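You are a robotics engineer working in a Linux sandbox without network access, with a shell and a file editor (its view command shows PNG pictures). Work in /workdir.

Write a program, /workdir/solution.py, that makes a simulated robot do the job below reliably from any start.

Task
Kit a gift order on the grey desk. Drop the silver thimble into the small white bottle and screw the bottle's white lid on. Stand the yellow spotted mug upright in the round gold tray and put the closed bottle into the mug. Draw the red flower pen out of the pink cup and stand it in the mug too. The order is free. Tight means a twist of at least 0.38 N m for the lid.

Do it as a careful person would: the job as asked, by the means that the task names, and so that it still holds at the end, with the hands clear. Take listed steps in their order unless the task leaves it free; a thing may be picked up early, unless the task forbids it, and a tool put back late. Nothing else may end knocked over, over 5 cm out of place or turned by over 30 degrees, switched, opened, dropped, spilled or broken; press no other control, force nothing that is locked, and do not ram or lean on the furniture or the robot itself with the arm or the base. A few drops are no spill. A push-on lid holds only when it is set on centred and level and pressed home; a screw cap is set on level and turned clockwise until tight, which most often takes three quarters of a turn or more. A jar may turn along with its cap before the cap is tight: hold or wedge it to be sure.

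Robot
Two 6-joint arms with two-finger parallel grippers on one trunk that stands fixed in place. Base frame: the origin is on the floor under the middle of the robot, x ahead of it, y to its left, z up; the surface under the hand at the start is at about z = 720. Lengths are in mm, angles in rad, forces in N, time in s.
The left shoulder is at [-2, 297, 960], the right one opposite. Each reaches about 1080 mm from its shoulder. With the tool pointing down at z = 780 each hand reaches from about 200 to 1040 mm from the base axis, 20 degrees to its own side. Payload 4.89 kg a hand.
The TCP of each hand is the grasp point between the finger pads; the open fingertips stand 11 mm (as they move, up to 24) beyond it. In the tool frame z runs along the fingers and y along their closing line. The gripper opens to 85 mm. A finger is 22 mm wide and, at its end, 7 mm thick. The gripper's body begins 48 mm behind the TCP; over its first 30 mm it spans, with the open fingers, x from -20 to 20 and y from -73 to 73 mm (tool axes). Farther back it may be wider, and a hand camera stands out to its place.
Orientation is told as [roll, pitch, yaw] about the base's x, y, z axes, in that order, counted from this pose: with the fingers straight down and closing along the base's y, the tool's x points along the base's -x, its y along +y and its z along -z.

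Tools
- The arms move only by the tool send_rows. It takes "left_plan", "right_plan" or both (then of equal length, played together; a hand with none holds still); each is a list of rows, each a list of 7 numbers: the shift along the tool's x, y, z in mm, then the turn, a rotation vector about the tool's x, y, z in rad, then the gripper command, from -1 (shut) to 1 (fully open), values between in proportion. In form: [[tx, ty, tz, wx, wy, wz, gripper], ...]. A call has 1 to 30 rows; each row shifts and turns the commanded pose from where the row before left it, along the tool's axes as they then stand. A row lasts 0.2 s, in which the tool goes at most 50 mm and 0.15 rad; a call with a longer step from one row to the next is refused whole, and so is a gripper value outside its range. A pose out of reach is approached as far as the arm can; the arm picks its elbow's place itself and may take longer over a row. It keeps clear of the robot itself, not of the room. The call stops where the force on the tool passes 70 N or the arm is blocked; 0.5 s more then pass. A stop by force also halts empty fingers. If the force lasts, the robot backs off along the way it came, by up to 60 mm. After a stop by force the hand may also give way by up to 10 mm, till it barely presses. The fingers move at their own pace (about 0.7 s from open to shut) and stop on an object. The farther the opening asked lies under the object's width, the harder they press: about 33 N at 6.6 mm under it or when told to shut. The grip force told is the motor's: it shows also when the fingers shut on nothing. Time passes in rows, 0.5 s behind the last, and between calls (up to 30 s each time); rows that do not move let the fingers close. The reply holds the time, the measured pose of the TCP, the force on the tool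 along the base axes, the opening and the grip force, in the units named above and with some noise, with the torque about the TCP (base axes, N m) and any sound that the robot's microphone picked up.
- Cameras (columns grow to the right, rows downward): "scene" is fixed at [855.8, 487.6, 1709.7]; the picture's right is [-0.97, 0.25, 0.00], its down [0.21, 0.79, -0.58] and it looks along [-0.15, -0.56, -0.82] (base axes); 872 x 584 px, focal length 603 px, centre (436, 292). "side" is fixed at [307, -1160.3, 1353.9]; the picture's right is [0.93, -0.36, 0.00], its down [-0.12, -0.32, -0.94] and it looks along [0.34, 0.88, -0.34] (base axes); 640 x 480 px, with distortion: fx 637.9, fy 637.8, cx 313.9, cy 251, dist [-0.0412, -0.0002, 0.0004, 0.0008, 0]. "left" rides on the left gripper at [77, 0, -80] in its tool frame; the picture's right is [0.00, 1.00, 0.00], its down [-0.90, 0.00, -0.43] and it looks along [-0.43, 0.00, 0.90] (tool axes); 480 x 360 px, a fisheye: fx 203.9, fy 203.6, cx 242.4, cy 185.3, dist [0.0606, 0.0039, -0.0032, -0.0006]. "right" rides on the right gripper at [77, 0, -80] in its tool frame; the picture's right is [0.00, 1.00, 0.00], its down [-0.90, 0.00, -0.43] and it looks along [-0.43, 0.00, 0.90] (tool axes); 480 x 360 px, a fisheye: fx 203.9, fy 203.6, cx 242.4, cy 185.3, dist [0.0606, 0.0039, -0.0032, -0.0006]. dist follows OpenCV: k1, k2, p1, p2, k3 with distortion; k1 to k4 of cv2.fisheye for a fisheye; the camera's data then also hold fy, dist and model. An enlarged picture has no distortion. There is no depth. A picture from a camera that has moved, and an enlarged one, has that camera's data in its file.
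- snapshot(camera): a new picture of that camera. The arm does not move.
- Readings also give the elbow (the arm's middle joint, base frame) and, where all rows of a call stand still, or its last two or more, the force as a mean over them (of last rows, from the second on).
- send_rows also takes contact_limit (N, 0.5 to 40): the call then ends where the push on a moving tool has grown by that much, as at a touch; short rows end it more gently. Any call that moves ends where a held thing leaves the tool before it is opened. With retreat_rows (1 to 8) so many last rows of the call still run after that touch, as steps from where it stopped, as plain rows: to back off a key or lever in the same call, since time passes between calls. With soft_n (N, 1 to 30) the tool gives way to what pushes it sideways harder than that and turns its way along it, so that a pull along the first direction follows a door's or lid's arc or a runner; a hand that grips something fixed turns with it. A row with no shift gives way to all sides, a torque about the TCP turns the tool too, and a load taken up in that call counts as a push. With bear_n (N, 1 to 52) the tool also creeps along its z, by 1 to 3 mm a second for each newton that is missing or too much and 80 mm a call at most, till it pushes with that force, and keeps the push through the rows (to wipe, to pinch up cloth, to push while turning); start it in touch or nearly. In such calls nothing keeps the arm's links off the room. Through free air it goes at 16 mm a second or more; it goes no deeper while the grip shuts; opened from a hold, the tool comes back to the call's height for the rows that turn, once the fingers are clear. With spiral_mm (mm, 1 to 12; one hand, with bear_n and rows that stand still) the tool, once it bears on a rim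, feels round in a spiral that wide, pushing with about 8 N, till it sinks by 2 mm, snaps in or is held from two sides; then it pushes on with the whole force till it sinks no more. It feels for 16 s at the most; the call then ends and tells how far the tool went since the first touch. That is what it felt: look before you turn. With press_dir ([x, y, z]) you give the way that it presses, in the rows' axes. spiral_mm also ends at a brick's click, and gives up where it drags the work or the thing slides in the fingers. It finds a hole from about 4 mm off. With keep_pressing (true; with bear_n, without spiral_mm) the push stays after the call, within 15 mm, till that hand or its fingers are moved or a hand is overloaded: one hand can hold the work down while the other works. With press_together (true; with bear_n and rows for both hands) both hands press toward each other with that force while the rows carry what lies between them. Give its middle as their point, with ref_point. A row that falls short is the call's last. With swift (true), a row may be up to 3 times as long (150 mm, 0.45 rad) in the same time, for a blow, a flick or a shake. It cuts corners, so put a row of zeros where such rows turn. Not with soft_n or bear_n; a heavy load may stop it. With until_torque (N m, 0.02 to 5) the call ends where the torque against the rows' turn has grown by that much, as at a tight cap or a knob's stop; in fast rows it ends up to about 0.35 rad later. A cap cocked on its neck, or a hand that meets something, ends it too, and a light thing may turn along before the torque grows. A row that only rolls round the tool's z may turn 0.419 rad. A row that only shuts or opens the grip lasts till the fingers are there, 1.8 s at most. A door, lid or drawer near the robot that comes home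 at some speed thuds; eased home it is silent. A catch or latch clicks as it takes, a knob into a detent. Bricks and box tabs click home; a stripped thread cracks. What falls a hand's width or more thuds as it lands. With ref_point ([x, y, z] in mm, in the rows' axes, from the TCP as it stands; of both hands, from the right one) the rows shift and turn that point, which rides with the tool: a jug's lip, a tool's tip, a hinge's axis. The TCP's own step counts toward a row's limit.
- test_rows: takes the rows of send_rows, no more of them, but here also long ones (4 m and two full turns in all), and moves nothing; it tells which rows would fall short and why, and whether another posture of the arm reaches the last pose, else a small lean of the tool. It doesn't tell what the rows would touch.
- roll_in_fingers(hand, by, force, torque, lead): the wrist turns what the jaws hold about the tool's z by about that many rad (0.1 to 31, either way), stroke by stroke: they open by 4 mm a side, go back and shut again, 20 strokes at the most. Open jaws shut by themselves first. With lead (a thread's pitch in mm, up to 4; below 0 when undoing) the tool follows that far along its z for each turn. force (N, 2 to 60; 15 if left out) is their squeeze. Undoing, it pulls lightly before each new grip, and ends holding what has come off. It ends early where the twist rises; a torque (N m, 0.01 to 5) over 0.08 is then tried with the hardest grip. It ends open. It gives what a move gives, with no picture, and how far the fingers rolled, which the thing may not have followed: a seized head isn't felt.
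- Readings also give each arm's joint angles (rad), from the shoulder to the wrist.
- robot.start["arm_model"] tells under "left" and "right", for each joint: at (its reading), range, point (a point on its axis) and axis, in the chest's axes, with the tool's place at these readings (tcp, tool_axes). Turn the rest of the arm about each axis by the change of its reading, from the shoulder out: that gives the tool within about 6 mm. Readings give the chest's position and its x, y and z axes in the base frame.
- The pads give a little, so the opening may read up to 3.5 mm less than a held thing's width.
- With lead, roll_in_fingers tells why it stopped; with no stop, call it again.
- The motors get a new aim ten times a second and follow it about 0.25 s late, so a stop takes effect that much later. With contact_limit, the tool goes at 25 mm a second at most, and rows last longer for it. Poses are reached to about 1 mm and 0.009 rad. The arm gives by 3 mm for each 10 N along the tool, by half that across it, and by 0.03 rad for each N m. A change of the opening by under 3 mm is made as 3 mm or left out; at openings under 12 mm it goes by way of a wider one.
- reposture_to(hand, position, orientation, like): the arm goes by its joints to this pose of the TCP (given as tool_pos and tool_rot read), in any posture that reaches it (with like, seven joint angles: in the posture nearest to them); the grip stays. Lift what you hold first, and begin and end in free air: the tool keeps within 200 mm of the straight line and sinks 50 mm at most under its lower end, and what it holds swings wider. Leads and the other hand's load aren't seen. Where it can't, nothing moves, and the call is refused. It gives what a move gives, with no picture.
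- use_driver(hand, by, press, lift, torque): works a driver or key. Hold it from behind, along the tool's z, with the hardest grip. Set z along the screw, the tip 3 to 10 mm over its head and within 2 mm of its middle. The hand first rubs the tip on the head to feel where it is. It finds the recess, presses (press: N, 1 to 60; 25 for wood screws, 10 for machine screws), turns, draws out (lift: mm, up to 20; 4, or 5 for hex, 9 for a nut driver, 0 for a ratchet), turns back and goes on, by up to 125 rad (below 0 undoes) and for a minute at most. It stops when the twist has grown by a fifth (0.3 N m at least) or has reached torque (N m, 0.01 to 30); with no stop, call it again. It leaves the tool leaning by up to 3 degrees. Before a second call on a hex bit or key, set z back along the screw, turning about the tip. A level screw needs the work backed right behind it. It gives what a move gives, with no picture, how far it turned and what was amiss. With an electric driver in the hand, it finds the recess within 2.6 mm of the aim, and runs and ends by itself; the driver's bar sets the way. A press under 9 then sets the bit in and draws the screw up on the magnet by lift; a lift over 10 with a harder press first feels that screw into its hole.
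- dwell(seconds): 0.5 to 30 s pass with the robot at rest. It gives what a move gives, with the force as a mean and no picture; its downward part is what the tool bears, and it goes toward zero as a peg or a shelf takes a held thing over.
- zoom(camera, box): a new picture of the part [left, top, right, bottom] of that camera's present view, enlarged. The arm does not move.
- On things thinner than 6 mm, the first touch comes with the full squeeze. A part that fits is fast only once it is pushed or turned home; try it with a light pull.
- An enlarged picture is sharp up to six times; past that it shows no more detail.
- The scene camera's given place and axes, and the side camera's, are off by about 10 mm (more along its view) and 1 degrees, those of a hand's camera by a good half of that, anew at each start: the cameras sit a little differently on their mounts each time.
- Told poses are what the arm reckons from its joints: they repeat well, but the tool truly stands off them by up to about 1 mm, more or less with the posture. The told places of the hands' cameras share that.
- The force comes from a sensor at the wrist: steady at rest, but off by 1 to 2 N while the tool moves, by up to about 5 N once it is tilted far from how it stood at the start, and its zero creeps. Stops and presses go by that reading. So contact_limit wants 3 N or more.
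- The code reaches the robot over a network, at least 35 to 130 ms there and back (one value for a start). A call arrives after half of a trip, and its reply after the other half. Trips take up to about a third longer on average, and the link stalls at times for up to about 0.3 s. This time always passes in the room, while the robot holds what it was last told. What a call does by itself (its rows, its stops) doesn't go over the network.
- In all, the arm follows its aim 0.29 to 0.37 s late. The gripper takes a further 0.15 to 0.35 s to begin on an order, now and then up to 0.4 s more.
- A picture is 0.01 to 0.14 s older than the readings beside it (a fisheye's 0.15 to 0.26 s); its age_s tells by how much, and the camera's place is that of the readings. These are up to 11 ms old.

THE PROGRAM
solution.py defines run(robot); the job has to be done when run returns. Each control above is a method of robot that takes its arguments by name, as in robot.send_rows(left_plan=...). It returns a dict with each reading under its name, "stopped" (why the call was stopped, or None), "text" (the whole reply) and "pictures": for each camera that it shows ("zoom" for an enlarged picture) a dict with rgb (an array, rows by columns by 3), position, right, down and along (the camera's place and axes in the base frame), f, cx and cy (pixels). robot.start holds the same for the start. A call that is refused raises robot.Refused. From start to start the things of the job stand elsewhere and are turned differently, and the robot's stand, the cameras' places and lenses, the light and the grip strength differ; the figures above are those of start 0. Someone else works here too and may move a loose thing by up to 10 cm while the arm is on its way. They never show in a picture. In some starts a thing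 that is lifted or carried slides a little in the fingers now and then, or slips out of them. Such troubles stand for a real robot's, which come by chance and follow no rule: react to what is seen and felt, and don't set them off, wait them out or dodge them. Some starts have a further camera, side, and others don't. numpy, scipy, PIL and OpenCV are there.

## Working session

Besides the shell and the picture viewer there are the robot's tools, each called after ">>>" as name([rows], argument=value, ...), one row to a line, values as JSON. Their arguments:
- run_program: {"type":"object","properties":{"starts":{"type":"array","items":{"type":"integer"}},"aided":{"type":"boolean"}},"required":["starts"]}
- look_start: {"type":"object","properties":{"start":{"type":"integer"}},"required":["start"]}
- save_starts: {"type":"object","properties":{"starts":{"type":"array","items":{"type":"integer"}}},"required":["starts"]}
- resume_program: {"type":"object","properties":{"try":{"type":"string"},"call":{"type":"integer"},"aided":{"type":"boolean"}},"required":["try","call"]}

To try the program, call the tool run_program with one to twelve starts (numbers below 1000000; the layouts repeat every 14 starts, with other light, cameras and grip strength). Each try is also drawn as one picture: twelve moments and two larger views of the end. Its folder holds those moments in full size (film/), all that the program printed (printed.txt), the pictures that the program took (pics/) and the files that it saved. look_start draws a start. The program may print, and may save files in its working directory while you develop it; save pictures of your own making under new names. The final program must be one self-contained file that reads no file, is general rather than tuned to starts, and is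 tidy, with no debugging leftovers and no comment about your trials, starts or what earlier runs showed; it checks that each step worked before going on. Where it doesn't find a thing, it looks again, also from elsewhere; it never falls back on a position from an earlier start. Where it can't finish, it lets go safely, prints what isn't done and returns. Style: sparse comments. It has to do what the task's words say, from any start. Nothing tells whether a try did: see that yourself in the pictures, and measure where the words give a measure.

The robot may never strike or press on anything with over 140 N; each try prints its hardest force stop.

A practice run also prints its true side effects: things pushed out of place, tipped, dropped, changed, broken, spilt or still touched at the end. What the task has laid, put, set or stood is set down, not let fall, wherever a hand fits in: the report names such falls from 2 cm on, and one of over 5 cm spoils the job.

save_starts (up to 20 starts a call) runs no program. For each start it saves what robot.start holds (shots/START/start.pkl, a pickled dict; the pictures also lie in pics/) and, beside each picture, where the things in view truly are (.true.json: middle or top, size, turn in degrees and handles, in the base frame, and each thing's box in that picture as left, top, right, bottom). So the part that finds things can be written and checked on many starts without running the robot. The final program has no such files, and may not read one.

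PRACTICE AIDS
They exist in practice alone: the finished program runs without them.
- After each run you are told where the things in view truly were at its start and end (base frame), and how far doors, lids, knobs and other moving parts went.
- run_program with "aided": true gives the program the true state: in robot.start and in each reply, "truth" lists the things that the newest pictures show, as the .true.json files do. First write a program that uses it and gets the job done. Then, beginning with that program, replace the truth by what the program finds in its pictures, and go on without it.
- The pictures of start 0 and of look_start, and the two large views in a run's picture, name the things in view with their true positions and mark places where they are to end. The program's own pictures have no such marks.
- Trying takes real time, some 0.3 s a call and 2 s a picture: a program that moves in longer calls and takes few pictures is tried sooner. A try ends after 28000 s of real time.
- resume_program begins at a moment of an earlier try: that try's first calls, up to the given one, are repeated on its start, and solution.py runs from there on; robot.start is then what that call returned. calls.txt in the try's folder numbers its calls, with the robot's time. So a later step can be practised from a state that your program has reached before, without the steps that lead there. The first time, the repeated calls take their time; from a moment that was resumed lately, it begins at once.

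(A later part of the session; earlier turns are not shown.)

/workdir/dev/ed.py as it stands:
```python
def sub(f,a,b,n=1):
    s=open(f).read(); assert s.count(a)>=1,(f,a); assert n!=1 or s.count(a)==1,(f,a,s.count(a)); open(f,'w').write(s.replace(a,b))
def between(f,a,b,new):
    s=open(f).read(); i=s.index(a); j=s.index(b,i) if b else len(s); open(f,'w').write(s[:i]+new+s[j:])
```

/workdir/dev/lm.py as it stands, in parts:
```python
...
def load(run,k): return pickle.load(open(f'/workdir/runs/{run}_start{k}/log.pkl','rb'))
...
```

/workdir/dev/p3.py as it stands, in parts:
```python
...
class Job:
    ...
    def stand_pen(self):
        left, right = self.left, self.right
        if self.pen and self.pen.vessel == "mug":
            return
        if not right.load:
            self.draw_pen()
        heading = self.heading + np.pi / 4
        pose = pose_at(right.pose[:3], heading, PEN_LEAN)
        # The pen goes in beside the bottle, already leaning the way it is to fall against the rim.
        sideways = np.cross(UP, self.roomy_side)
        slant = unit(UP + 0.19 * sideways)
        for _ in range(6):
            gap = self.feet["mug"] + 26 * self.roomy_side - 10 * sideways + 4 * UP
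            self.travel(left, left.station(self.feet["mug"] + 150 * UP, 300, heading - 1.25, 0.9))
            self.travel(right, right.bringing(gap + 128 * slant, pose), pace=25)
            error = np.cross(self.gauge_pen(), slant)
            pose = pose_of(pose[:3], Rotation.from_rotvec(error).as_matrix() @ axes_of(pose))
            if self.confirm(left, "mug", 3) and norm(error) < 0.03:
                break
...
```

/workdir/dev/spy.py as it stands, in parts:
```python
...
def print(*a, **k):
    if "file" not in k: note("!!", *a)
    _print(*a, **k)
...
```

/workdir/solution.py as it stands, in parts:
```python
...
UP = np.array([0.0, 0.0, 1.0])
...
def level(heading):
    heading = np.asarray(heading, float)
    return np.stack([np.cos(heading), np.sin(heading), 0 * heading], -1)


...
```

View /workdir/dev/ends_v3b.png

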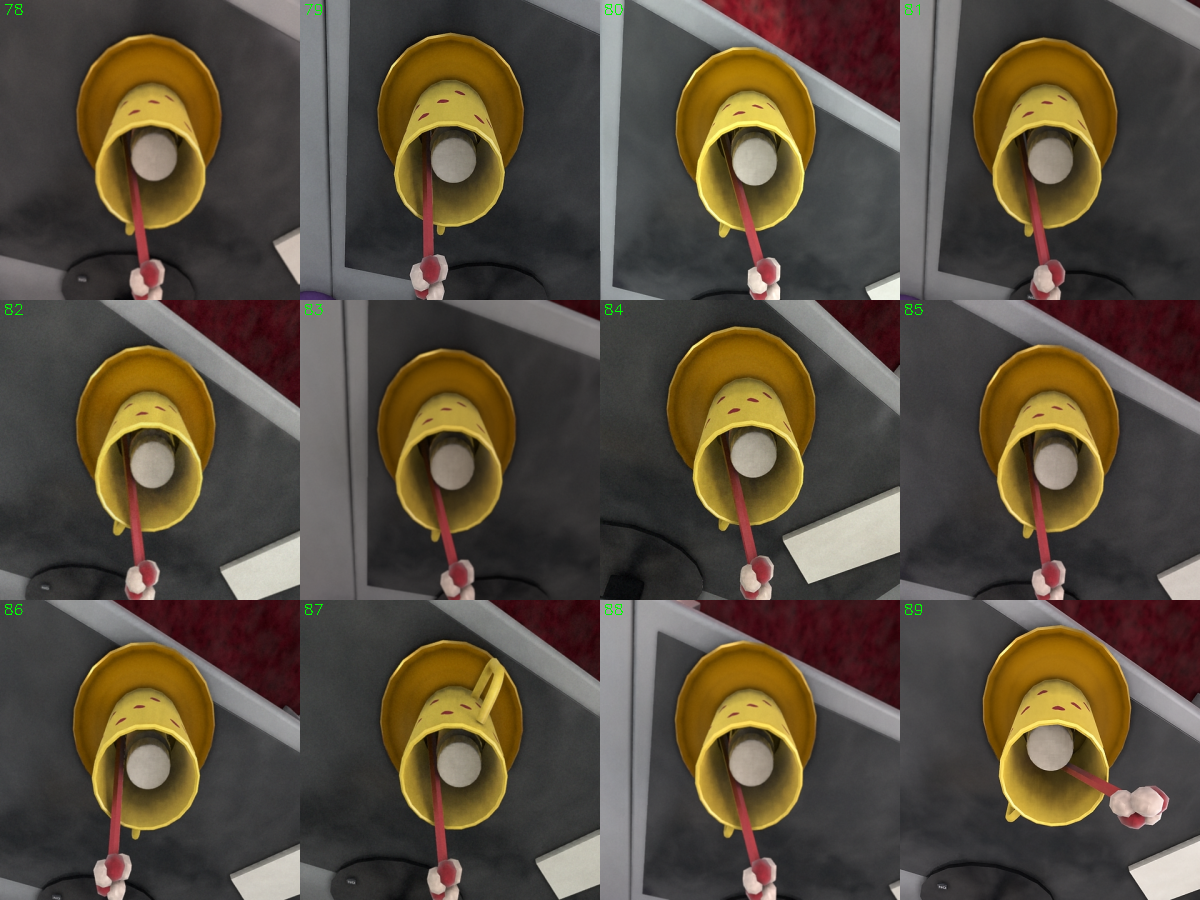

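View /workdir/dev/seq89.png

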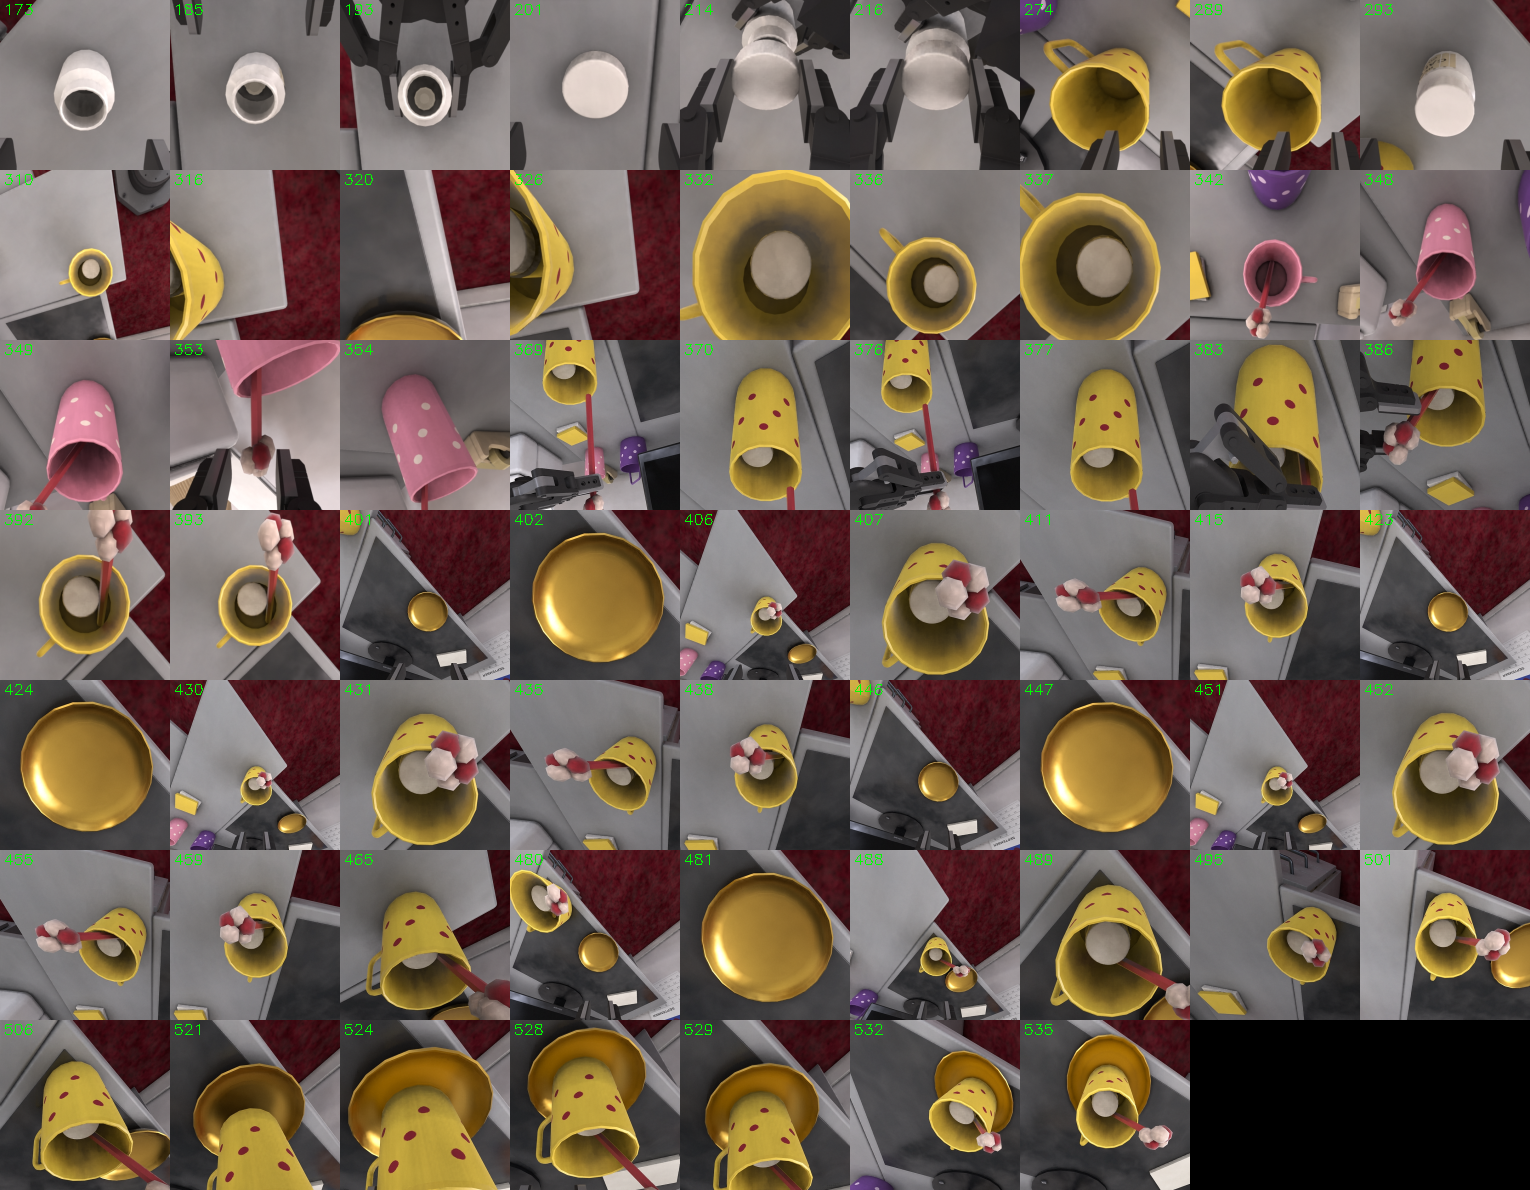

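View /workdir/dev/seq82.png

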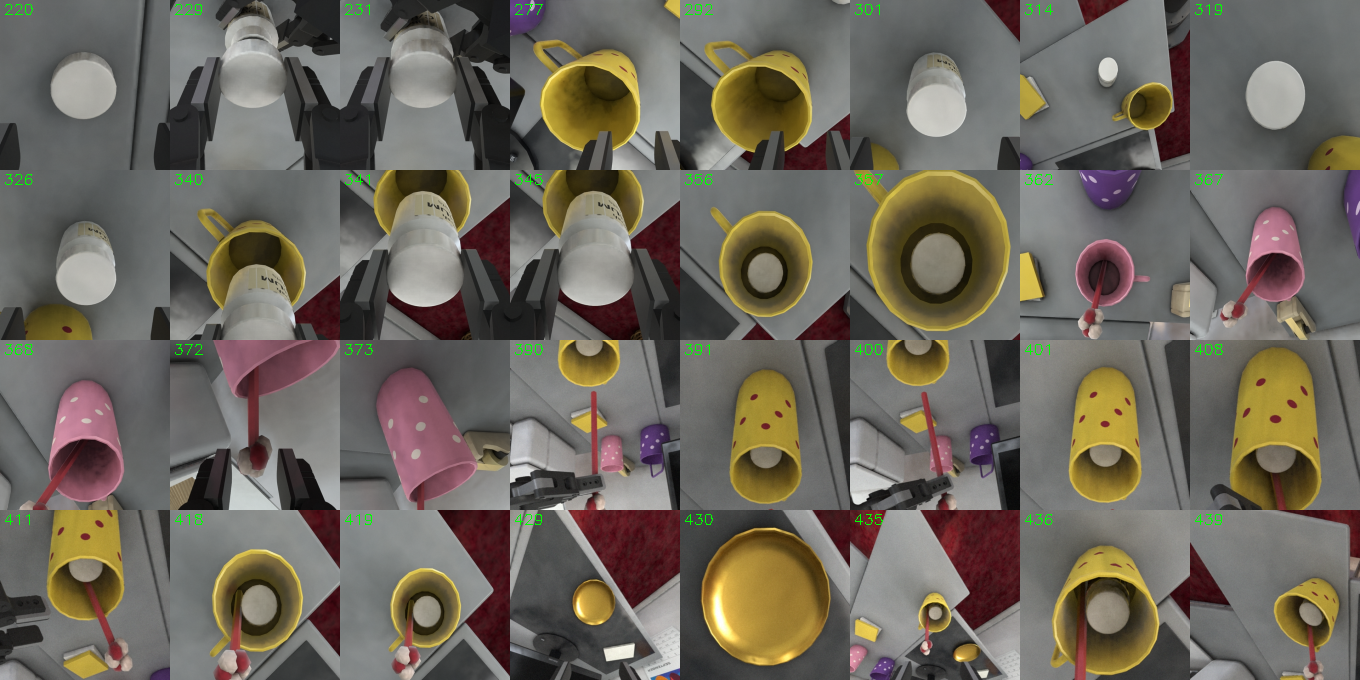

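```bash
cd /workdir/dev; cat build.py; echo ------; cat mugdrop.py; echo ------; cat spy.py | cut -c1-220; ls /workdir/runs | tail -45 | tr '\n' ' '
```

```text
import os,sys,re,pickle,zlib,base64
src=''.join(open(f'/workdir/dev/{f}').read() for f in('p1.py','p2.py','p3.py'))
A=sys.argv[1:]
if A==['final']: src=''.join(l for l in src.splitlines(True) if '# DEV' not in l)
else:
    src+=open('/workdir/dev/spy.py').read()+'\nRESUME = None\nTEST = %s\n'%os.environ.get('TEST','{}')
    if A:
        st=pickle.load(open(f'/workdir/runs/{A[0]}/st_{A[1]}.pkl','rb'))
        for h in st[1][1]: h[4]['rgb']=h[4]['rgb']*0
        print('resume at call',st[0])
        src+='import zlib, base64\nRESUME = pickle.loads(zlib.decompress(base64.b64decode(%r)))\n'%base64.b64encode(zlib.compress(pickle.dumps((A[1],st))))
compile(src,'solution.py','exec');open('/workdir/solution.py','w').write(src)
------
import json,sys,os
code='''
h=job.left; home=job.feet["mug"].copy(); job.park(job.right)
def get():
    if not h.load:
        job.stand_pen(); job.park(job.right); job.search(h,"tray"); job.search(h,"mug"); job.check_pen(); job.pick(h,"mug")
def trial(d, hold):
    job.attempt(get)
    tray=job.feet["tray"]; way=unit((tray-home)*FLAT)
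    h.rise(35); h.move(h.bringing(tray-130*way+40*UP,h.pose),25); h.feel(shifted(h.pose,-60*UP),4); h.ground_load()
    h.move(h.bringing(tray-130*way+24*UP,h.pose))
    k=round((130-d)/21.7); row=[*map(float,21.7*way@axes_of(h.pose)),0,0,0]
    plan=[(row if i<min(k+3,6) else [0]*6)+[(-0.69 if k<=i<k+hold else -1)] for i in range(10)]
    r=h.robot.send_rows(left_plan=plan); h.readings.update(r); note("TEST DROP",d,hold,r["stopped"],h.width,h.reading("contact_force"))
    job.feet["mug"]=at_height(h.held_foot(h.pose),740)
    if h.width<h.load.width/4:
        h.load=None; h.move(backed(h.pose,50),15)
    h.snapshot(); scene(job)
for d in %s: trial(*d)
''' % sys.argv[2]
os.environ['TEST']=json.dumps({"exec":code})
os.system(f'python3 build.py {sys.argv[1]} serve_mug')
------


import pickle, os
np.set_printoptions(precision=1, suppress=True, linewidth=250, floatmode="fixed")
S = dict(calls=0, truth={}, log=open("log.txt", "w"), pics=[], time=0)
NAMES = {"bottle": "calcium bottle", "closed bottle": "calcium bottle", "served mug": "mug", "tray": "coin dish", "cup": "pen cup", "pen": "flower pen"}
def fmt(x):
    if isinstance(x, np.ndarray) and x.ndim == 0: x = float(x)
    if isinstance(x, np.ndarray):
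        return "[" + " ".join(("%.1f" if i < 3 and (len(x) == 6 or abs(x).max() > 1.01) else "%.2f") % v for i, v in enumerate(x)) + "]"
    if isinstance(x, (list, tuple)): return "(" + " ".join(fmt(v) for v in x) + ")"
    if isinstance(x, (float, np.floating)): return "%.2f" % x
    return str(x)
def note(*a):
    print(S["calls"], "t%.0f" % S["time"], *[fmt(x) for x in a], file=S["log"], flush=True)
_print = print
def print(*a, **k):
    if "file" not in k: note("!!", *a)
    _print(*a, **k)
def check(name, foot):
    t = S["truth"].get(NAMES.get(name, name))
    if t:
        c = np.array(t["centre"], float)
        if name in ("mug", "cup", "served mug"): c = c - 16 * level(np.radians(t["yaw"]))
        note("   err", name, (foot - c)[:3 if name == "pen" else 2], "tilt", t.get("tilt"), "z", t.get("foot_top_z"))
def peek(job, hand):
    name = hand.load.name; foot = hand.held_foot(hand.pose); shape = SHAPES[name]
    view = hand.look(foot + shape.height * 0.7 * UP, shape.radius + 20)
    a = view.fit(shape, foot); b = view.fit(shape, foot, True)
    note("peek", name, (a[0] - foot) @ axes_of(hand.pose), a[1], (b[0] - foot) @ axes_of(hand.pose), b[1]); check(name, foot)
def scene(job):
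    job.right.robot.snapshot(camera="scene")
    note("scene", [(n, t["centre"], t.get("tilt")) for n, t in S["truth"].items() if n in ("thimble", "calcium bottle", "lid", "mug", "flower pen", "coin dish")])
class spy:
    def __init__(s, r):
        S["rng"] = np.random.default_rng(int(abs(np.sum(r.start["pictures"].get("scene", {}).get("position", 1))) * 1000) + TEST.get("seed", 0))
        if TEST.get("drop"): TEST["drop"] = list(S["rng"].permutation(TEST["drop"])[:TEST.get("drops", 1)])
        s.r = r; s.start = r.start; s.Refused = r.Refused
        if RESUME:
            S["calls"], (d, H) = RESUME[1]
            s.start = {**r.start, "pictures": {"left": H[0][4], "right": H[1][4]}, "chest position": r.start.get("chest position", [0, 0, 960]),
                       "arm_model": {k: {"point": [[0, 0, 0]]} for k in ("left", "right")}}
    def __getattr__(s, name):
        def call(**k):
            r = getattr(s.r, name)(**k); S["calls"] += 1; S["time"] = r.get("time", S["time"])
            T = r.get("truth")
            if T and r.get("pictures"):
                for t in (T["things"] if isinstance(T, dict) else T):
                    o = S["truth"].get(t["name"])
                    if o and t["name"] != "memo pad" and norm(np.array(o["centre"]) - t["centre"]) > 6: note("   moved", t["name"], o["centre"], t["centre"], t.get("tilt"))
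                    S["truth"][t["name"]] = t
            for c, p in (r.get("pictures") or {}).items(): S["pics"].append((S["calls"], c, p, dict(S["truth"])))
            return r
        return call
def state(job):
    d = {k: tuple(v) if isinstance(v, Pen) else v for k, v in job.__dict__.items() if k not in ("left", "right")}
    return d, [(h.fix, h.calibrated, h.command, tuple(h.load) if h.load else None, h.lens, h.mount, h.mount_point, h.base) for h in (job.left, job.right)]
def save(job, step):
    pickle.dump((S["calls"], state(job)), open("st_%s.pkl" % step.__name__, "wb"))
def resume(job, steps):
    if not RESUME: return steps
    d, H = RESUME[1][1]
    job.__dict__.update(d)
    job.pen = Pen(*job.pen) if job.pen and len(job.pen) == 3 else None
    for h, v in zip((job.left, job.right), H):
        h.fix, h.calibrated, h.command, load, h.lens, h.mount, h.mount_point, h.base = v
        h.load = Load(*load) if load else None
    if TEST.get("exec"):
        try: exec(TEST["exec"], {**globals(), "job": job})
        except (Trouble, Halt) as e: print("TEST FAILED", e); scene(job); finish(job); raise SystemExit
        if TEST.get("end"): return []
    return steps[[s.__name__ for s, _ in steps].index(RESUME[0]):]
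def finish(job):
    pickle.dump((S["pics"], state(job)), open("pics.pkl", "wb")); note("END")
_move = Hand.move
def move(self, goal, *a, **k):
    if self.load and self.load.name in TEST.get("drop", ()) and norm((goal - self.pose)[:2]) > 60 and self.held_foot(goal)[2] > 800:
        TEST["drop"].remove(self.load.name)
        _move(self, self.pose + (goal - self.pose) * S["rng"].uniform(*TEST.get("at", (0.15, 0.9))), *a, **k)
        note("TEST DROP", self.load.name, self.held_foot(self.pose))
        load = self.load; self.load = None; self.command = (self.width + 12) / 42.5 - 1
        self.play([np.r_[(-1) ** i * 6, 0, 0, 0, (-1) ** i * 0.1, 0] for i in range(4)])
        self.play([np.zeros(6)] * 2); self.command = -1; self.load = load; self.play([np.zeros(6)])
    return _move(self, goal, *a, **k)
Hand.move = move
050_start1072 051_start1072 052_start1072 053_start54 053_start55 053_start56 053_start57 053_start58 053_start59 053_start60 053_start61 053_start62 053_start63 053_start64 053_start65 054_start1060 055_start1060 056_start1060 057_start1060 058_start1072 059_start1060 060_start66 060_start67 060_start68 060_start69 060_start70 060_start71 060_start72 060_start73 060_start74 060_start75 060_start76 060_start77 061_start78 061_start79 061_start80 061_start81 061_start82 061_start83 061_start84 061_start85 061_start86 061_start87 061_start88 061_start89 
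```

```bash
cd /workdir/dev; ls -d ../runs/*/st_stand_bottle.pkl | tail -14; grep -n "sideways" p3.py; grep -n "def stand_pen" -A48 p3.py | grep DEV
```

```text
../runs/043_start45/st_stand_bottle.pkl
../runs/043_start51/st_stand_bottle.pkl
../runs/044_start51/st_stand_bottle.pkl
../runs/045_start51/st_stand_bottle.pkl
../runs/046_start1012/st_stand_bottle.pkl
../runs/046_start1021/st_stand_bottle.pkl
../runs/046_start1024/st_stand_bottle.pkl
../runs/046_start1042/st_stand_bottle.pkl
../runs/046_start1044/st_stand_bottle.pkl
../runs/046_start1052/st_stand_bottle.pkl
../runs/046_start1053/st_stand_bottle.pkl
../runs/046_start1060/st_stand_bottle.pkl
../runs/046_start1073/st_stand_bottle.pkl
../runs/047_start1072/st_stand_bottle.pkl
631:        sideways = np.cross(UP, self.roomy_side)
632:        slant = unit(UP + 0.19 * sideways)
634:            gap = self.feet["mug"] + 26 * self.roomy_side - 10 * sideways + 4 * UP
654:        self.pen = Pen("mug", gap - self.feet["mug"], unit(UP + 0.5 * sideways))
646-        note("pen down", right.held_foot(right.pose) - gap)  # DEV
```

```bash
cd /workdir/dev; python3 - <<'E'
from ed import *
sub('p3.py','''        # The pen goes in beside the bottle, already leaning the way it is to fall against the rim.
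        sideways = np.cross(UP, self.roomy_side)
''','''        # The pen goes in beside the bottle, already leaning the way it is to fall: away from the hands.
        sideways = np.cross(UP, self.roomy_side)
        sideways *= np.copysign(1, sideways @ level(heading))
''')
E
TEST='{"drop":["closed bottle"],"at":[0.85,1.0]}' python3 build.py; tail -3 ../solution.py
```

```text
RESUME = None
TEST = {"drop":["closed bottle"],"at":[0.85,1.0]}
```

>>> run_program(starts=[1005,1030,1063,1090], aided=true)

```text
start 1005: the program ran to its end; ended at 655 s after 411 calls; force stops 0; side effects: none; picture: runs/062_start1005/film.png
truly, at the start (base frame, mm): thimble middle [617.0, -73.0, 751.0], turned 22.0 degrees; calcium bottle middle [748.0, -138.0, 775.0], turned -130.0 degrees; mug middle [899.0, -241.0, 795.0], turned -41.0 degrees; coin dish middle [911.0, 5.0, 752.0], turned -84.0 degrees; flower pen middle [944.0, -458.0, 830.0], turned -22.0 degrees; scanner lid middle [648.0, -637.0, 880.0], turned to -0.0 degrees (shut 0.0, open 65.0); printer ink door middle [527.0, -569.0, 813.0], turned to -0.0 degrees (shut 0.0, open 85.0); ink cartridge middle [559.0, -601.0, 804.0], turned -135.0 degrees; printer middle [619.0, -661.0, 854.0], turned -135.0 degrees; printer power key middle [444.0, -730.0, 872.0], slid to -0.0 (shut 0.0, open 2.0); printer copy key middle [469.0, -754.0, 872.0], slid to -0.0 (shut 0.0, open 2.0); printer scan key middle [494.0, -779.0, 872.0], slid to -0.0 (shut 0.0, open 2.0); memo pad middle [837.0, -342.0, 758.0], turned -33.0 degrees; memo pad middle [835.0, -339.0, 746.0], turned -45.0 degrees
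truly, at the end (base frame, mm): thimble middle [904.0, 11.0, 765.0], turned -17.0 degrees; calcium bottle middle [904.0, 10.0, 785.0], turned -148.0 degrees; mug middle [924.0, -6.0, 801.0], turned -40.0 degrees; coin dish middle [911.0, 5.0, 752.0], turned -84.0 degrees; flower pen middle [937.0, 3.0, 837.0], turned 46.0 degrees; printer ink door middle [527.0, -569.0, 813.0], turned to -0.0 degrees (shut 0.0, open 85.0); ink cartridge middle [559.0, -601.0, 804.0], turned -135.0 degrees; scanner lid middle [648.0, -637.0, 880.0], turned to -0.0 degrees (shut 0.0, open 65.0); printer power key middle [444.0, -730.0, 872.0], slid to -0.0 (shut 0.0, open 2.0); printer copy key middle [469.0, -754.0, 872.0], slid to -0.0 (shut 0.0, open 2.0); printer middle [619.0, -661.0, 854.0], turned -135.0 degrees; printer scan key middle [494.0, -779.0, 872.0], slid to -0.0 (shut 0.0, open 2.0)
truly, parts that move: scanner lid turns from 0 (shut) to 65 (open) degrees: -0 at the start, -0 to -0 on the way, -0 at the end; printer ink door turns from 0 (shut) to 85 (open) degrees: -0 at the start, -0 to -0 on the way, -0 at the end; printer power key slides from 0 (shut) to 2 (open) mm: -0 at the start, -0 to -0 on the way, -0 at the end; printer copy key slides from 0 (shut) to 2 (open) mm: -0 at the start, -0 to -0 on the way, -0 at the end; printer scan key slides from 0 (shut) to 2 (open) mm: -0 at the start, -0 to -0 on the way, -0 at the end; monitor power key slides from 0 (shut) to 2 (open) mm: -0 at the start, -0 to -0 on the way, -0 at the end; top desk drawer slides from 0 (shut) to 336 (open) mm: 0 at the start, 0 to 0 on the way, 0 at the end; keyboard tray slides from 0 (shut) to 250 (open) mm: 0 at the start, 0 to 0 on the way, 0 at the end
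Trouble: the right hand missed the mug.
Trouble: the closed bottle slipped out of the right hand.
The gift order is kitted.

start 1030: the program ran to its end; ended at 657 s after 416 calls; force stops 0; side effects: none; picture: runs/062_start1030/film.png
truly, at the start (base frame, mm): thimble middle [562.0, -165.0, 751.0], turned 91.0 degrees; calcium bottle middle [670.0, -273.0, 775.0], turned 85.0 degrees; mug middle [860.0, -294.0, 795.0], turned -45.0 degrees; coin dish middle [870.0, 31.0, 752.0], turned 138.0 degrees; flower pen middle [838.0, -494.0, 830.0], turned -22.0 degrees; scanner lid middle [542.0, -672.0, 880.0], turned to -0.0 degrees (shut 0.0, open 65.0); printer ink door middle [421.0, -604.0, 813.0], turned to -0.0 degrees (shut 0.0, open 85.0); ink cartridge middle [453.0, -636.0, 804.0], turned -135.0 degrees; memo pad middle [731.0, -377.0, 758.0], turned -33.0 degrees; memo pad middle [728.0, -374.0, 746.0], turned -45.0 degrees; printer middle [513.0, -696.0, 854.0], turned -135.0 degrees; printer power key middle [338.0, -765.0, 872.0], slid to -0.0 (shut 0.0, open 2.0); pen cup middle [867.0, -499.0, 795.0], turned -45.0 degrees; printer copy key middle [363.0, -790.0, 872.0], slid to -0.0 (shut 0.0, open 2.0)
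truly, at the end (base frame, mm): thimble middle [870.0, 25.0, 765.0], turned 57.0 degrees; calcium bottle middle [869.0, 21.0, 785.0], turned 84.0 degrees; mug middle [878.0, 20.0, 801.0], turned -48.0 degrees; coin dish middle [870.0, 31.0, 752.0], turned 138.0 degrees; flower pen middle [884.0, 49.0, 836.0], turned 108.0 degrees; printer ink door middle [421.0, -604.0, 813.0], turned to -0.0 degrees (shut 0.0, open 85.0); scanner lid middle [542.0, -672.0, 880.0], turned to -0.0 degrees (shut 0.0, open 65.0); ink cartridge middle [453.0, -636.0, 804.0], turned -135.0 degrees; memo pad middle [731.0, -377.0, 758.0], turned -33.0 degrees; memo pad middle [728.0, -374.0, 746.0], turned -45.0 degrees; printer middle [513.0, -696.0, 854.0], turned -135.0 degrees; printer power key middle [338.0, -765.0, 872.0], slid to -0.0 (shut 0.0, open 2.0)
truly, parts that move: scanner lid turns from 0 (shut) to 65 (open) degrees: -0 at the start, -0 to -0 on the way, -0 at the end; printer ink door turns from 0 (shut) to 85 (open) degrees: -0 at the start, -0 to -0 on the way, -0 at the end; printer power key slides from 0 (shut) to 2 (open) mm: -0 at the start, -0 to -0 on the way, -0 at the end; printer copy key slides from 0 (shut) to 2 (open) mm: -0 at the start, -0 to -0 on the way, -0 at the end; monitor power key slides from 0 (shut) to 2 (open) mm: -0 at the start, -0 to -0 on the way, -0 at the end; top desk drawer slides from 0 (shut) to 336 (open) mm: 0 at the start, 0 to 0 on the way, 0 at the end; keyboard tray slides from 0 (shut) to 250 (open) mm: 0 at the start, 0 to 0 on the way, 0 at the end
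Trouble: the closed bottle slipped out of the right hand.
The gift order is kitted.

start 1063: the program ran to its end; ended at 687 s after 457 calls; force stops 0; side effects: none; picture: runs/062_start1063/film.png
truly, at the start (base frame, mm): thimble middle [510.0, -196.0, 751.0], turned -18.0 degrees; calcium bottle middle [603.0, -316.0, 775.0], turned -32.0 degrees; mug middle [860.0, -294.0, 795.0], turned -45.0 degrees; coin dish middle [792.0, -31.0, 752.0], turned -88.0 degrees; flower pen middle [838.0, -494.0, 830.0], turned -22.0 degrees; scanner lid middle [542.0, -672.0, 880.0], turned to -0.0 degrees (shut 0.0, open 65.0); printer ink door middle [421.0, -604.0, 813.0], turned to -0.0 degrees (shut 0.0, open 85.0); ink cartridge middle [453.0, -636.0, 804.0], turned -135.0 degrees; printer middle [513.0, -696.0, 854.0], turned -135.0 degrees; printer power key middle [338.0, -765.0, 872.0], slid to -0.0 (shut 0.0, open 2.0); printer copy key middle [363.0, -790.0, 872.0], slid to -0.0 (shut 0.0, open 2.0); printer scan key middle [388.0, -814.0, 872.0], slid to -0.0 (shut 0.0, open 2.0); memo pad middle [731.0, -377.0, 758.0], turned -33.0 degrees; memo pad middle [728.0, -374.0, 746.0], turned -45.0 degrees
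truly, at the end (base frame, mm): thimble middle [792.0, -27.0, 765.0], turned -35.0 degrees; calcium bottle middle [790.0, -31.0, 785.0], turned -43.0 degrees; mug middle [793.0, -42.0, 801.0], turned -29.0 degrees; coin dish middle [792.0, -31.0, 752.0], turned -88.0 degrees; flower pen middle [761.0, -21.0, 837.0], turned 179.0 degrees; printer ink door middle [421.0, -604.0, 813.0], turned to -0.0 degrees (shut 0.0, open 85.0); scanner lid middle [542.0, -672.0, 880.0], turned to -0.0 degrees (shut 0.0, open 65.0); ink cartridge middle [453.0, -636.0, 804.0], turned -135.0 degrees; memo pad middle [731.0, -377.0, 758.0], turned -33.0 degrees; memo pad middle [728.0, -374.0, 746.0], turned -45.0 degrees; printer middle [513.0, -696.0, 854.0], turned -135.0 degrees; printer power key middle [338.0, -765.0, 872.0], slid to -0.0 (shut 0.0, open 2.0)
truly, parts that move: scanner lid turns from 0 (shut) to 65 (open) degrees: -0 at the start, -0 to -0 on the way, -0 at the end; printer ink door turns from 0 (shut) to 85 (open) degrees: -0 at the start, -0 to -0 on the way, -0 at the end; printer power key slides from 0 (shut) to 2 (open) mm: -0 at the start, -0 to -0 on the way, -0 at the end; printer copy key slides from 0 (shut) to 2 (open) mm: -0 at the start, -0 to -0 on the way, -0 at the end; printer scan key slides from 0 (shut) to 2 (open) mm: -0 at the start, -0 to -0 on the way, -0 at the end; monitor power key slides from 0 (shut) to 2 (open) mm: -0 at the start, -0 to -0 on the way, -0 at the end; keyboard tray slides from 0 (shut) to 250 (open) mm: 0 at the start, 0 to 0 on the way, 0 at the end; top desk drawer slides from 0 (shut) to 336 (open) mm: 0 at the start, 0 to 0 on the way, 0 at the end
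Trouble: the closed bottle slipped out of the right hand.
Trouble: the mug slid in the fingers or met something.
The gift order is kitted.

start 1090: the program ran to its end; ended at 622 s after 391 calls; force stops 0; side effects: none; picture: runs/062_start1090/film.png
truly, at the start (base frame, mm): thimble middle [503.0, -122.0, 751.0], turned 80.0 degrees; calcium bottle middle [772.0, -216.0, 775.0], turned -58.0 degrees; mug middle [895.0, -259.0, 795.0], turned -45.0 degrees; coin dish middle [900.0, 110.0, 752.0], turned -171.0 degrees; flower pen middle [873.0, -459.0, 830.0], turned -22.0 degrees; scanner lid middle [577.0, -637.0, 880.0], turned to -0.0 degrees (shut 0.0, open 65.0); printer ink door middle [456.0, -569.0, 813.0], turned to -0.0 degrees (shut 0.0, open 85.0); ink cartridge middle [488.0, -601.0, 804.0], turned -135.0 degrees; printer middle [548.0, -661.0, 854.0], turned -135.0 degrees; memo pad middle [767.0, -342.0, 758.0], turned -33.0 degrees; pen cup middle [902.0, -464.0, 795.0], turned -45.0 degrees; memo pad middle [764.0, -339.0, 746.0], turned -45.0 degrees; printer copy key middle [398.0, -754.0, 872.0], slid to -0.0 (shut 0.0, open 2.0); printer power key middle [373.0, -730.0, 872.0], slid to -0.0 (shut 0.0, open 2.0); printer scan key middle [423.0, -779.0, 872.0], slid to -0.0 (shut 0.0, open 2.0); lid middle [707.0, -71.0, 747.0], turned -45.0 degrees
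truly, at the end (base frame, mm): thimble middle [900.0, 104.0, 762.0], turned 91.0 degrees; calcium bottle middle [896.0, 108.0, 785.0], turned -67.0 degrees; mug middle [911.0, 102.0, 801.0], turned -45.0 degrees; coin dish middle [900.0, 110.0, 752.0], turned -171.0 degrees; flower pen middle [922.0, 96.0, 839.0], turned 26.0 degrees; printer ink door middle [456.0, -569.0, 813.0], turned to -0.0 degrees (shut 0.0, open 85.0); scanner lid middle [577.0, -637.0, 880.0], turned to -0.0 degrees (shut 0.0, open 65.0); ink cartridge middle [488.0, -601.0, 804.0], turned -135.0 degrees; printer power key middle [373.0, -730.0, 872.0], slid to -0.0 (shut 0.0, open 2.0); printer middle [548.0, -661.0, 854.0], turned -135.0 degrees; printer copy key middle [398.0, -754.0, 872.0], slid to -0.0 (shut 0.0, open 2.0); memo pad middle [767.0, -342.0, 758.0], turned -33.0 degrees; memo pad middle [764.0, -339.0, 746.0], turned -45.0 degrees; printer scan key middle [423.0, -779.0, 872.0], slid to -0.0 (shut 0.0, open 2.0)
truly, parts that move: scanner lid turns from 0 (shut) to 65 (open) degrees: -0 at the start, -0 to -0 on the way, -0 at the end; printer ink door turns from 0 (shut) to 85 (open) degrees: -0 at the start, -0 to -0 on the way, -0 at the end; printer copy key slides from 0 (shut) to 2 (open) mm: -0 at the start, -0 to -0 on the way, -0 at the end; printer power key slides from 0 (shut) to 2 (open) mm: -0 at the start, -0 to -0 on the way, -0 at the end; printer scan key slides from 0 (shut) to 2 (open) mm: -0 at the start, -0 to -0 on the way, -0 at the end; monitor power key slides from 0 (shut) to 2 (open) mm: -0 at the start, -0 to -0 on the way, -0 at the end; top desk drawer slides from 0 (shut) to 336 (open) mm: 0 at the start, 0 to 0 on the way, 0 at the end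; keyboard tray slides from 0 (shut) to 250 (open) mm: 0 at the start, 0 to 0 on the way, 0 at the end
Trouble: the closed bottle slipped out of the right hand.
The gift order is kitted.
```

```bash
cd /workdir/dev; python3 dg.py 062 "TEST DROP|pen down|!!|  pen |^\S+ \S+ pen " 150 | cut -c1-170; python3 - <<'E'
import pickle,glob,numpy as np
for d in sorted(glob.glob('/workdir/runs/062*')):
    st=pickle.load(open(d+'/st_serve_mug.pkl','rb'))[1][0]
    print(d[-4:],'roomy',np.round(st['roomy_side'],2),'pen axis',np.round(st['pen'][2],2))
E
```

```text
== 062_start1005
  stage_mug 199 t332 !! Trouble: the right hand missed the mug.
  stand_bot 246 t403 TEST DROP closed bottle [736.7 -72.9 870.1]
  stand_bot 249 t407 !! Trouble: the closed bottle slipped out of the right hand.
  stand_pen 294 t476 pen cup [21.3 18.2 5.0] [-0.40 -0.27 0.88] 0.44
  stand_pen 299 t483 pen cup [21.5 17.9 5.0] [-0.40 -0.27 0.88] 0.37
  stand_pen 330 t538 pen down [-0.6 -0.5 -1.7]
  stand_pen 342 t555 pen mug [0.2 -28.0 5.0] [0.29 0.26 0.92] 0.50
  serve_mug 370 t594 pen mug [-2.0 -27.9 5.0] [0.30 0.26 0.92] 0.49
  check_ord 407 t647 pen mug [-0.1 -28.0 5.0] [0.30 0.28 0.91] 0.54
  check_ord 411 t655 !! The gift order is kitted.
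== 062_start1030
  stand_bot 247 t398 TEST DROP closed bottle [631.1 -104.7 869.7]
  stand_bot 250 t402 !! Trouble: the closed bottle slipped out of the right hand.
  stand_pen 299 t477 pen cup [20.5 19.1 5.0] [-0.39 -0.25 0.88] 0.44
  stand_pen 306 t486 pen cup [19.9 19.7 5.0] [-0.39 -0.25 0.89] 0.37
  stand_pen 333 t536 pen down [-0.1 0.4 -2.1]
  stand_pen 344 t551 pen mug [-26.9 7.6 5.0] [0.45 0.10 0.89] 0.48
  serve_mug 374 t592 pen mug [-26.2 9.9 5.0] [0.44 0.08 0.89] 0.55
  check_ord 409 t645 pen mug [-27.0 7.4 5.0] [0.46 0.11 0.88] 0.55
  check_ord 416 t657 !! The gift order is kitted.
== 062_start1063
  stand_bot 250 t395 TEST DROP closed bottle [632.3 -101.7 869.9]
  stand_bot 253 t399 !! Trouble: the closed bottle slipped out of the right hand.
  stand_pen 299 t468 pen cup [20.4 19.2 5.0] [-0.39 -0.25 0.88] 0.45
  stand_pen 303 t474 pen cup [20.2 19.4 5.0] [-0.39 -0.26 0.88] 0.38
  stand_pen 334 t527 pen down [-0.1 -1.2 -3.9]
  stand_pen 349 t547 pen mug [-16.7 22.5 5.0] [0.12 0.13 0.99] 0.39
  serve_mug 375 t581 pen mug [-17.5 -21.8 5.0] [0.14 0.46 0.87] 0.42
  serve_mug 389 t604 !! Trouble: the mug slid in the fingers or met something.
  serve_mug 421 t638 pen mug [-16.2 -22.8 5.0] [0.13 0.48 0.87] 0.42
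  check_ord 452 t678 pen mug [-16.4 -22.7 5.0] [-0.05 0.37 0.93] 0.25
  check_ord 457 t687 !! The gift order is kitted.
== 062_start1090
  stand_bot 245 t394 TEST DROP closed bottle [665.6 -63.6 870.0]
  stand_bot 248 t398 !! Trouble: the closed bottle slipped out of the right hand.
  stand_pen 287 t459 pen cup [20.7 18.8 5.0] [-0.40 -0.26 0.88] 0.43
  stand_pen 291 t464 pen cup [20.5 19.1 5.0] [-0.39 -0.26 0.88] 0.37
  stand_pen 319 t515 pen down [0.43 -0.64 0.18]
  stand_pen 329 t529 pen mug [27.9 -2.1 5.0] [-0.03 -0.17 0.98] 0.69
  serve_mug 349 t556 pen mug [20.9 18.7 5.0] [0.04 -0.37 0.93] 0.63
  check_ord 387 t614 pen mug [21.7 17.7 5.0] [0.02 -0.38 0.92] 0.60
  check_ord 391 t622 !! The gift order is kitted.
1005 roomy [ 0.7  -0.71  0.  ] pen axis [0.29 0.26 0.92]
1030 roomy [-0.15  0.99  0.  ] pen axis [0.45 0.1  0.89]
1063 roomy [-0.94  0.33  0.  ] pen axis [0.12 0.13 0.99]
1090 roomy [0.8  0.59 0.  ] pen axis [-0.03 -0.17  0.98]
```

```bash
cd /workdir/dev; python3 build.py final; python3 unused.py; awk 'length>120' /workdir/solution.py | wc -l; grep -n "DEV\|note(\|TEST\|open(\|truth" /workdir/solution.py; diff final_v3.py /workdir/solution.py; cp /workdir/solution.py final_v4.py; for f in p1 p2 p3; do cp $f.py $f.v4; done
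```

```text
unused run
undefined set()
0
1139c1139
<         # The pen goes in beside the bottle, already leaning the way it is to fall against the rim.
---
>         # The pen goes in beside the bottle, already leaning the way it is to fall: away from the hands.
1140a1141
>         sideways *= np.copysign(1, sideways @ level(heading))
```

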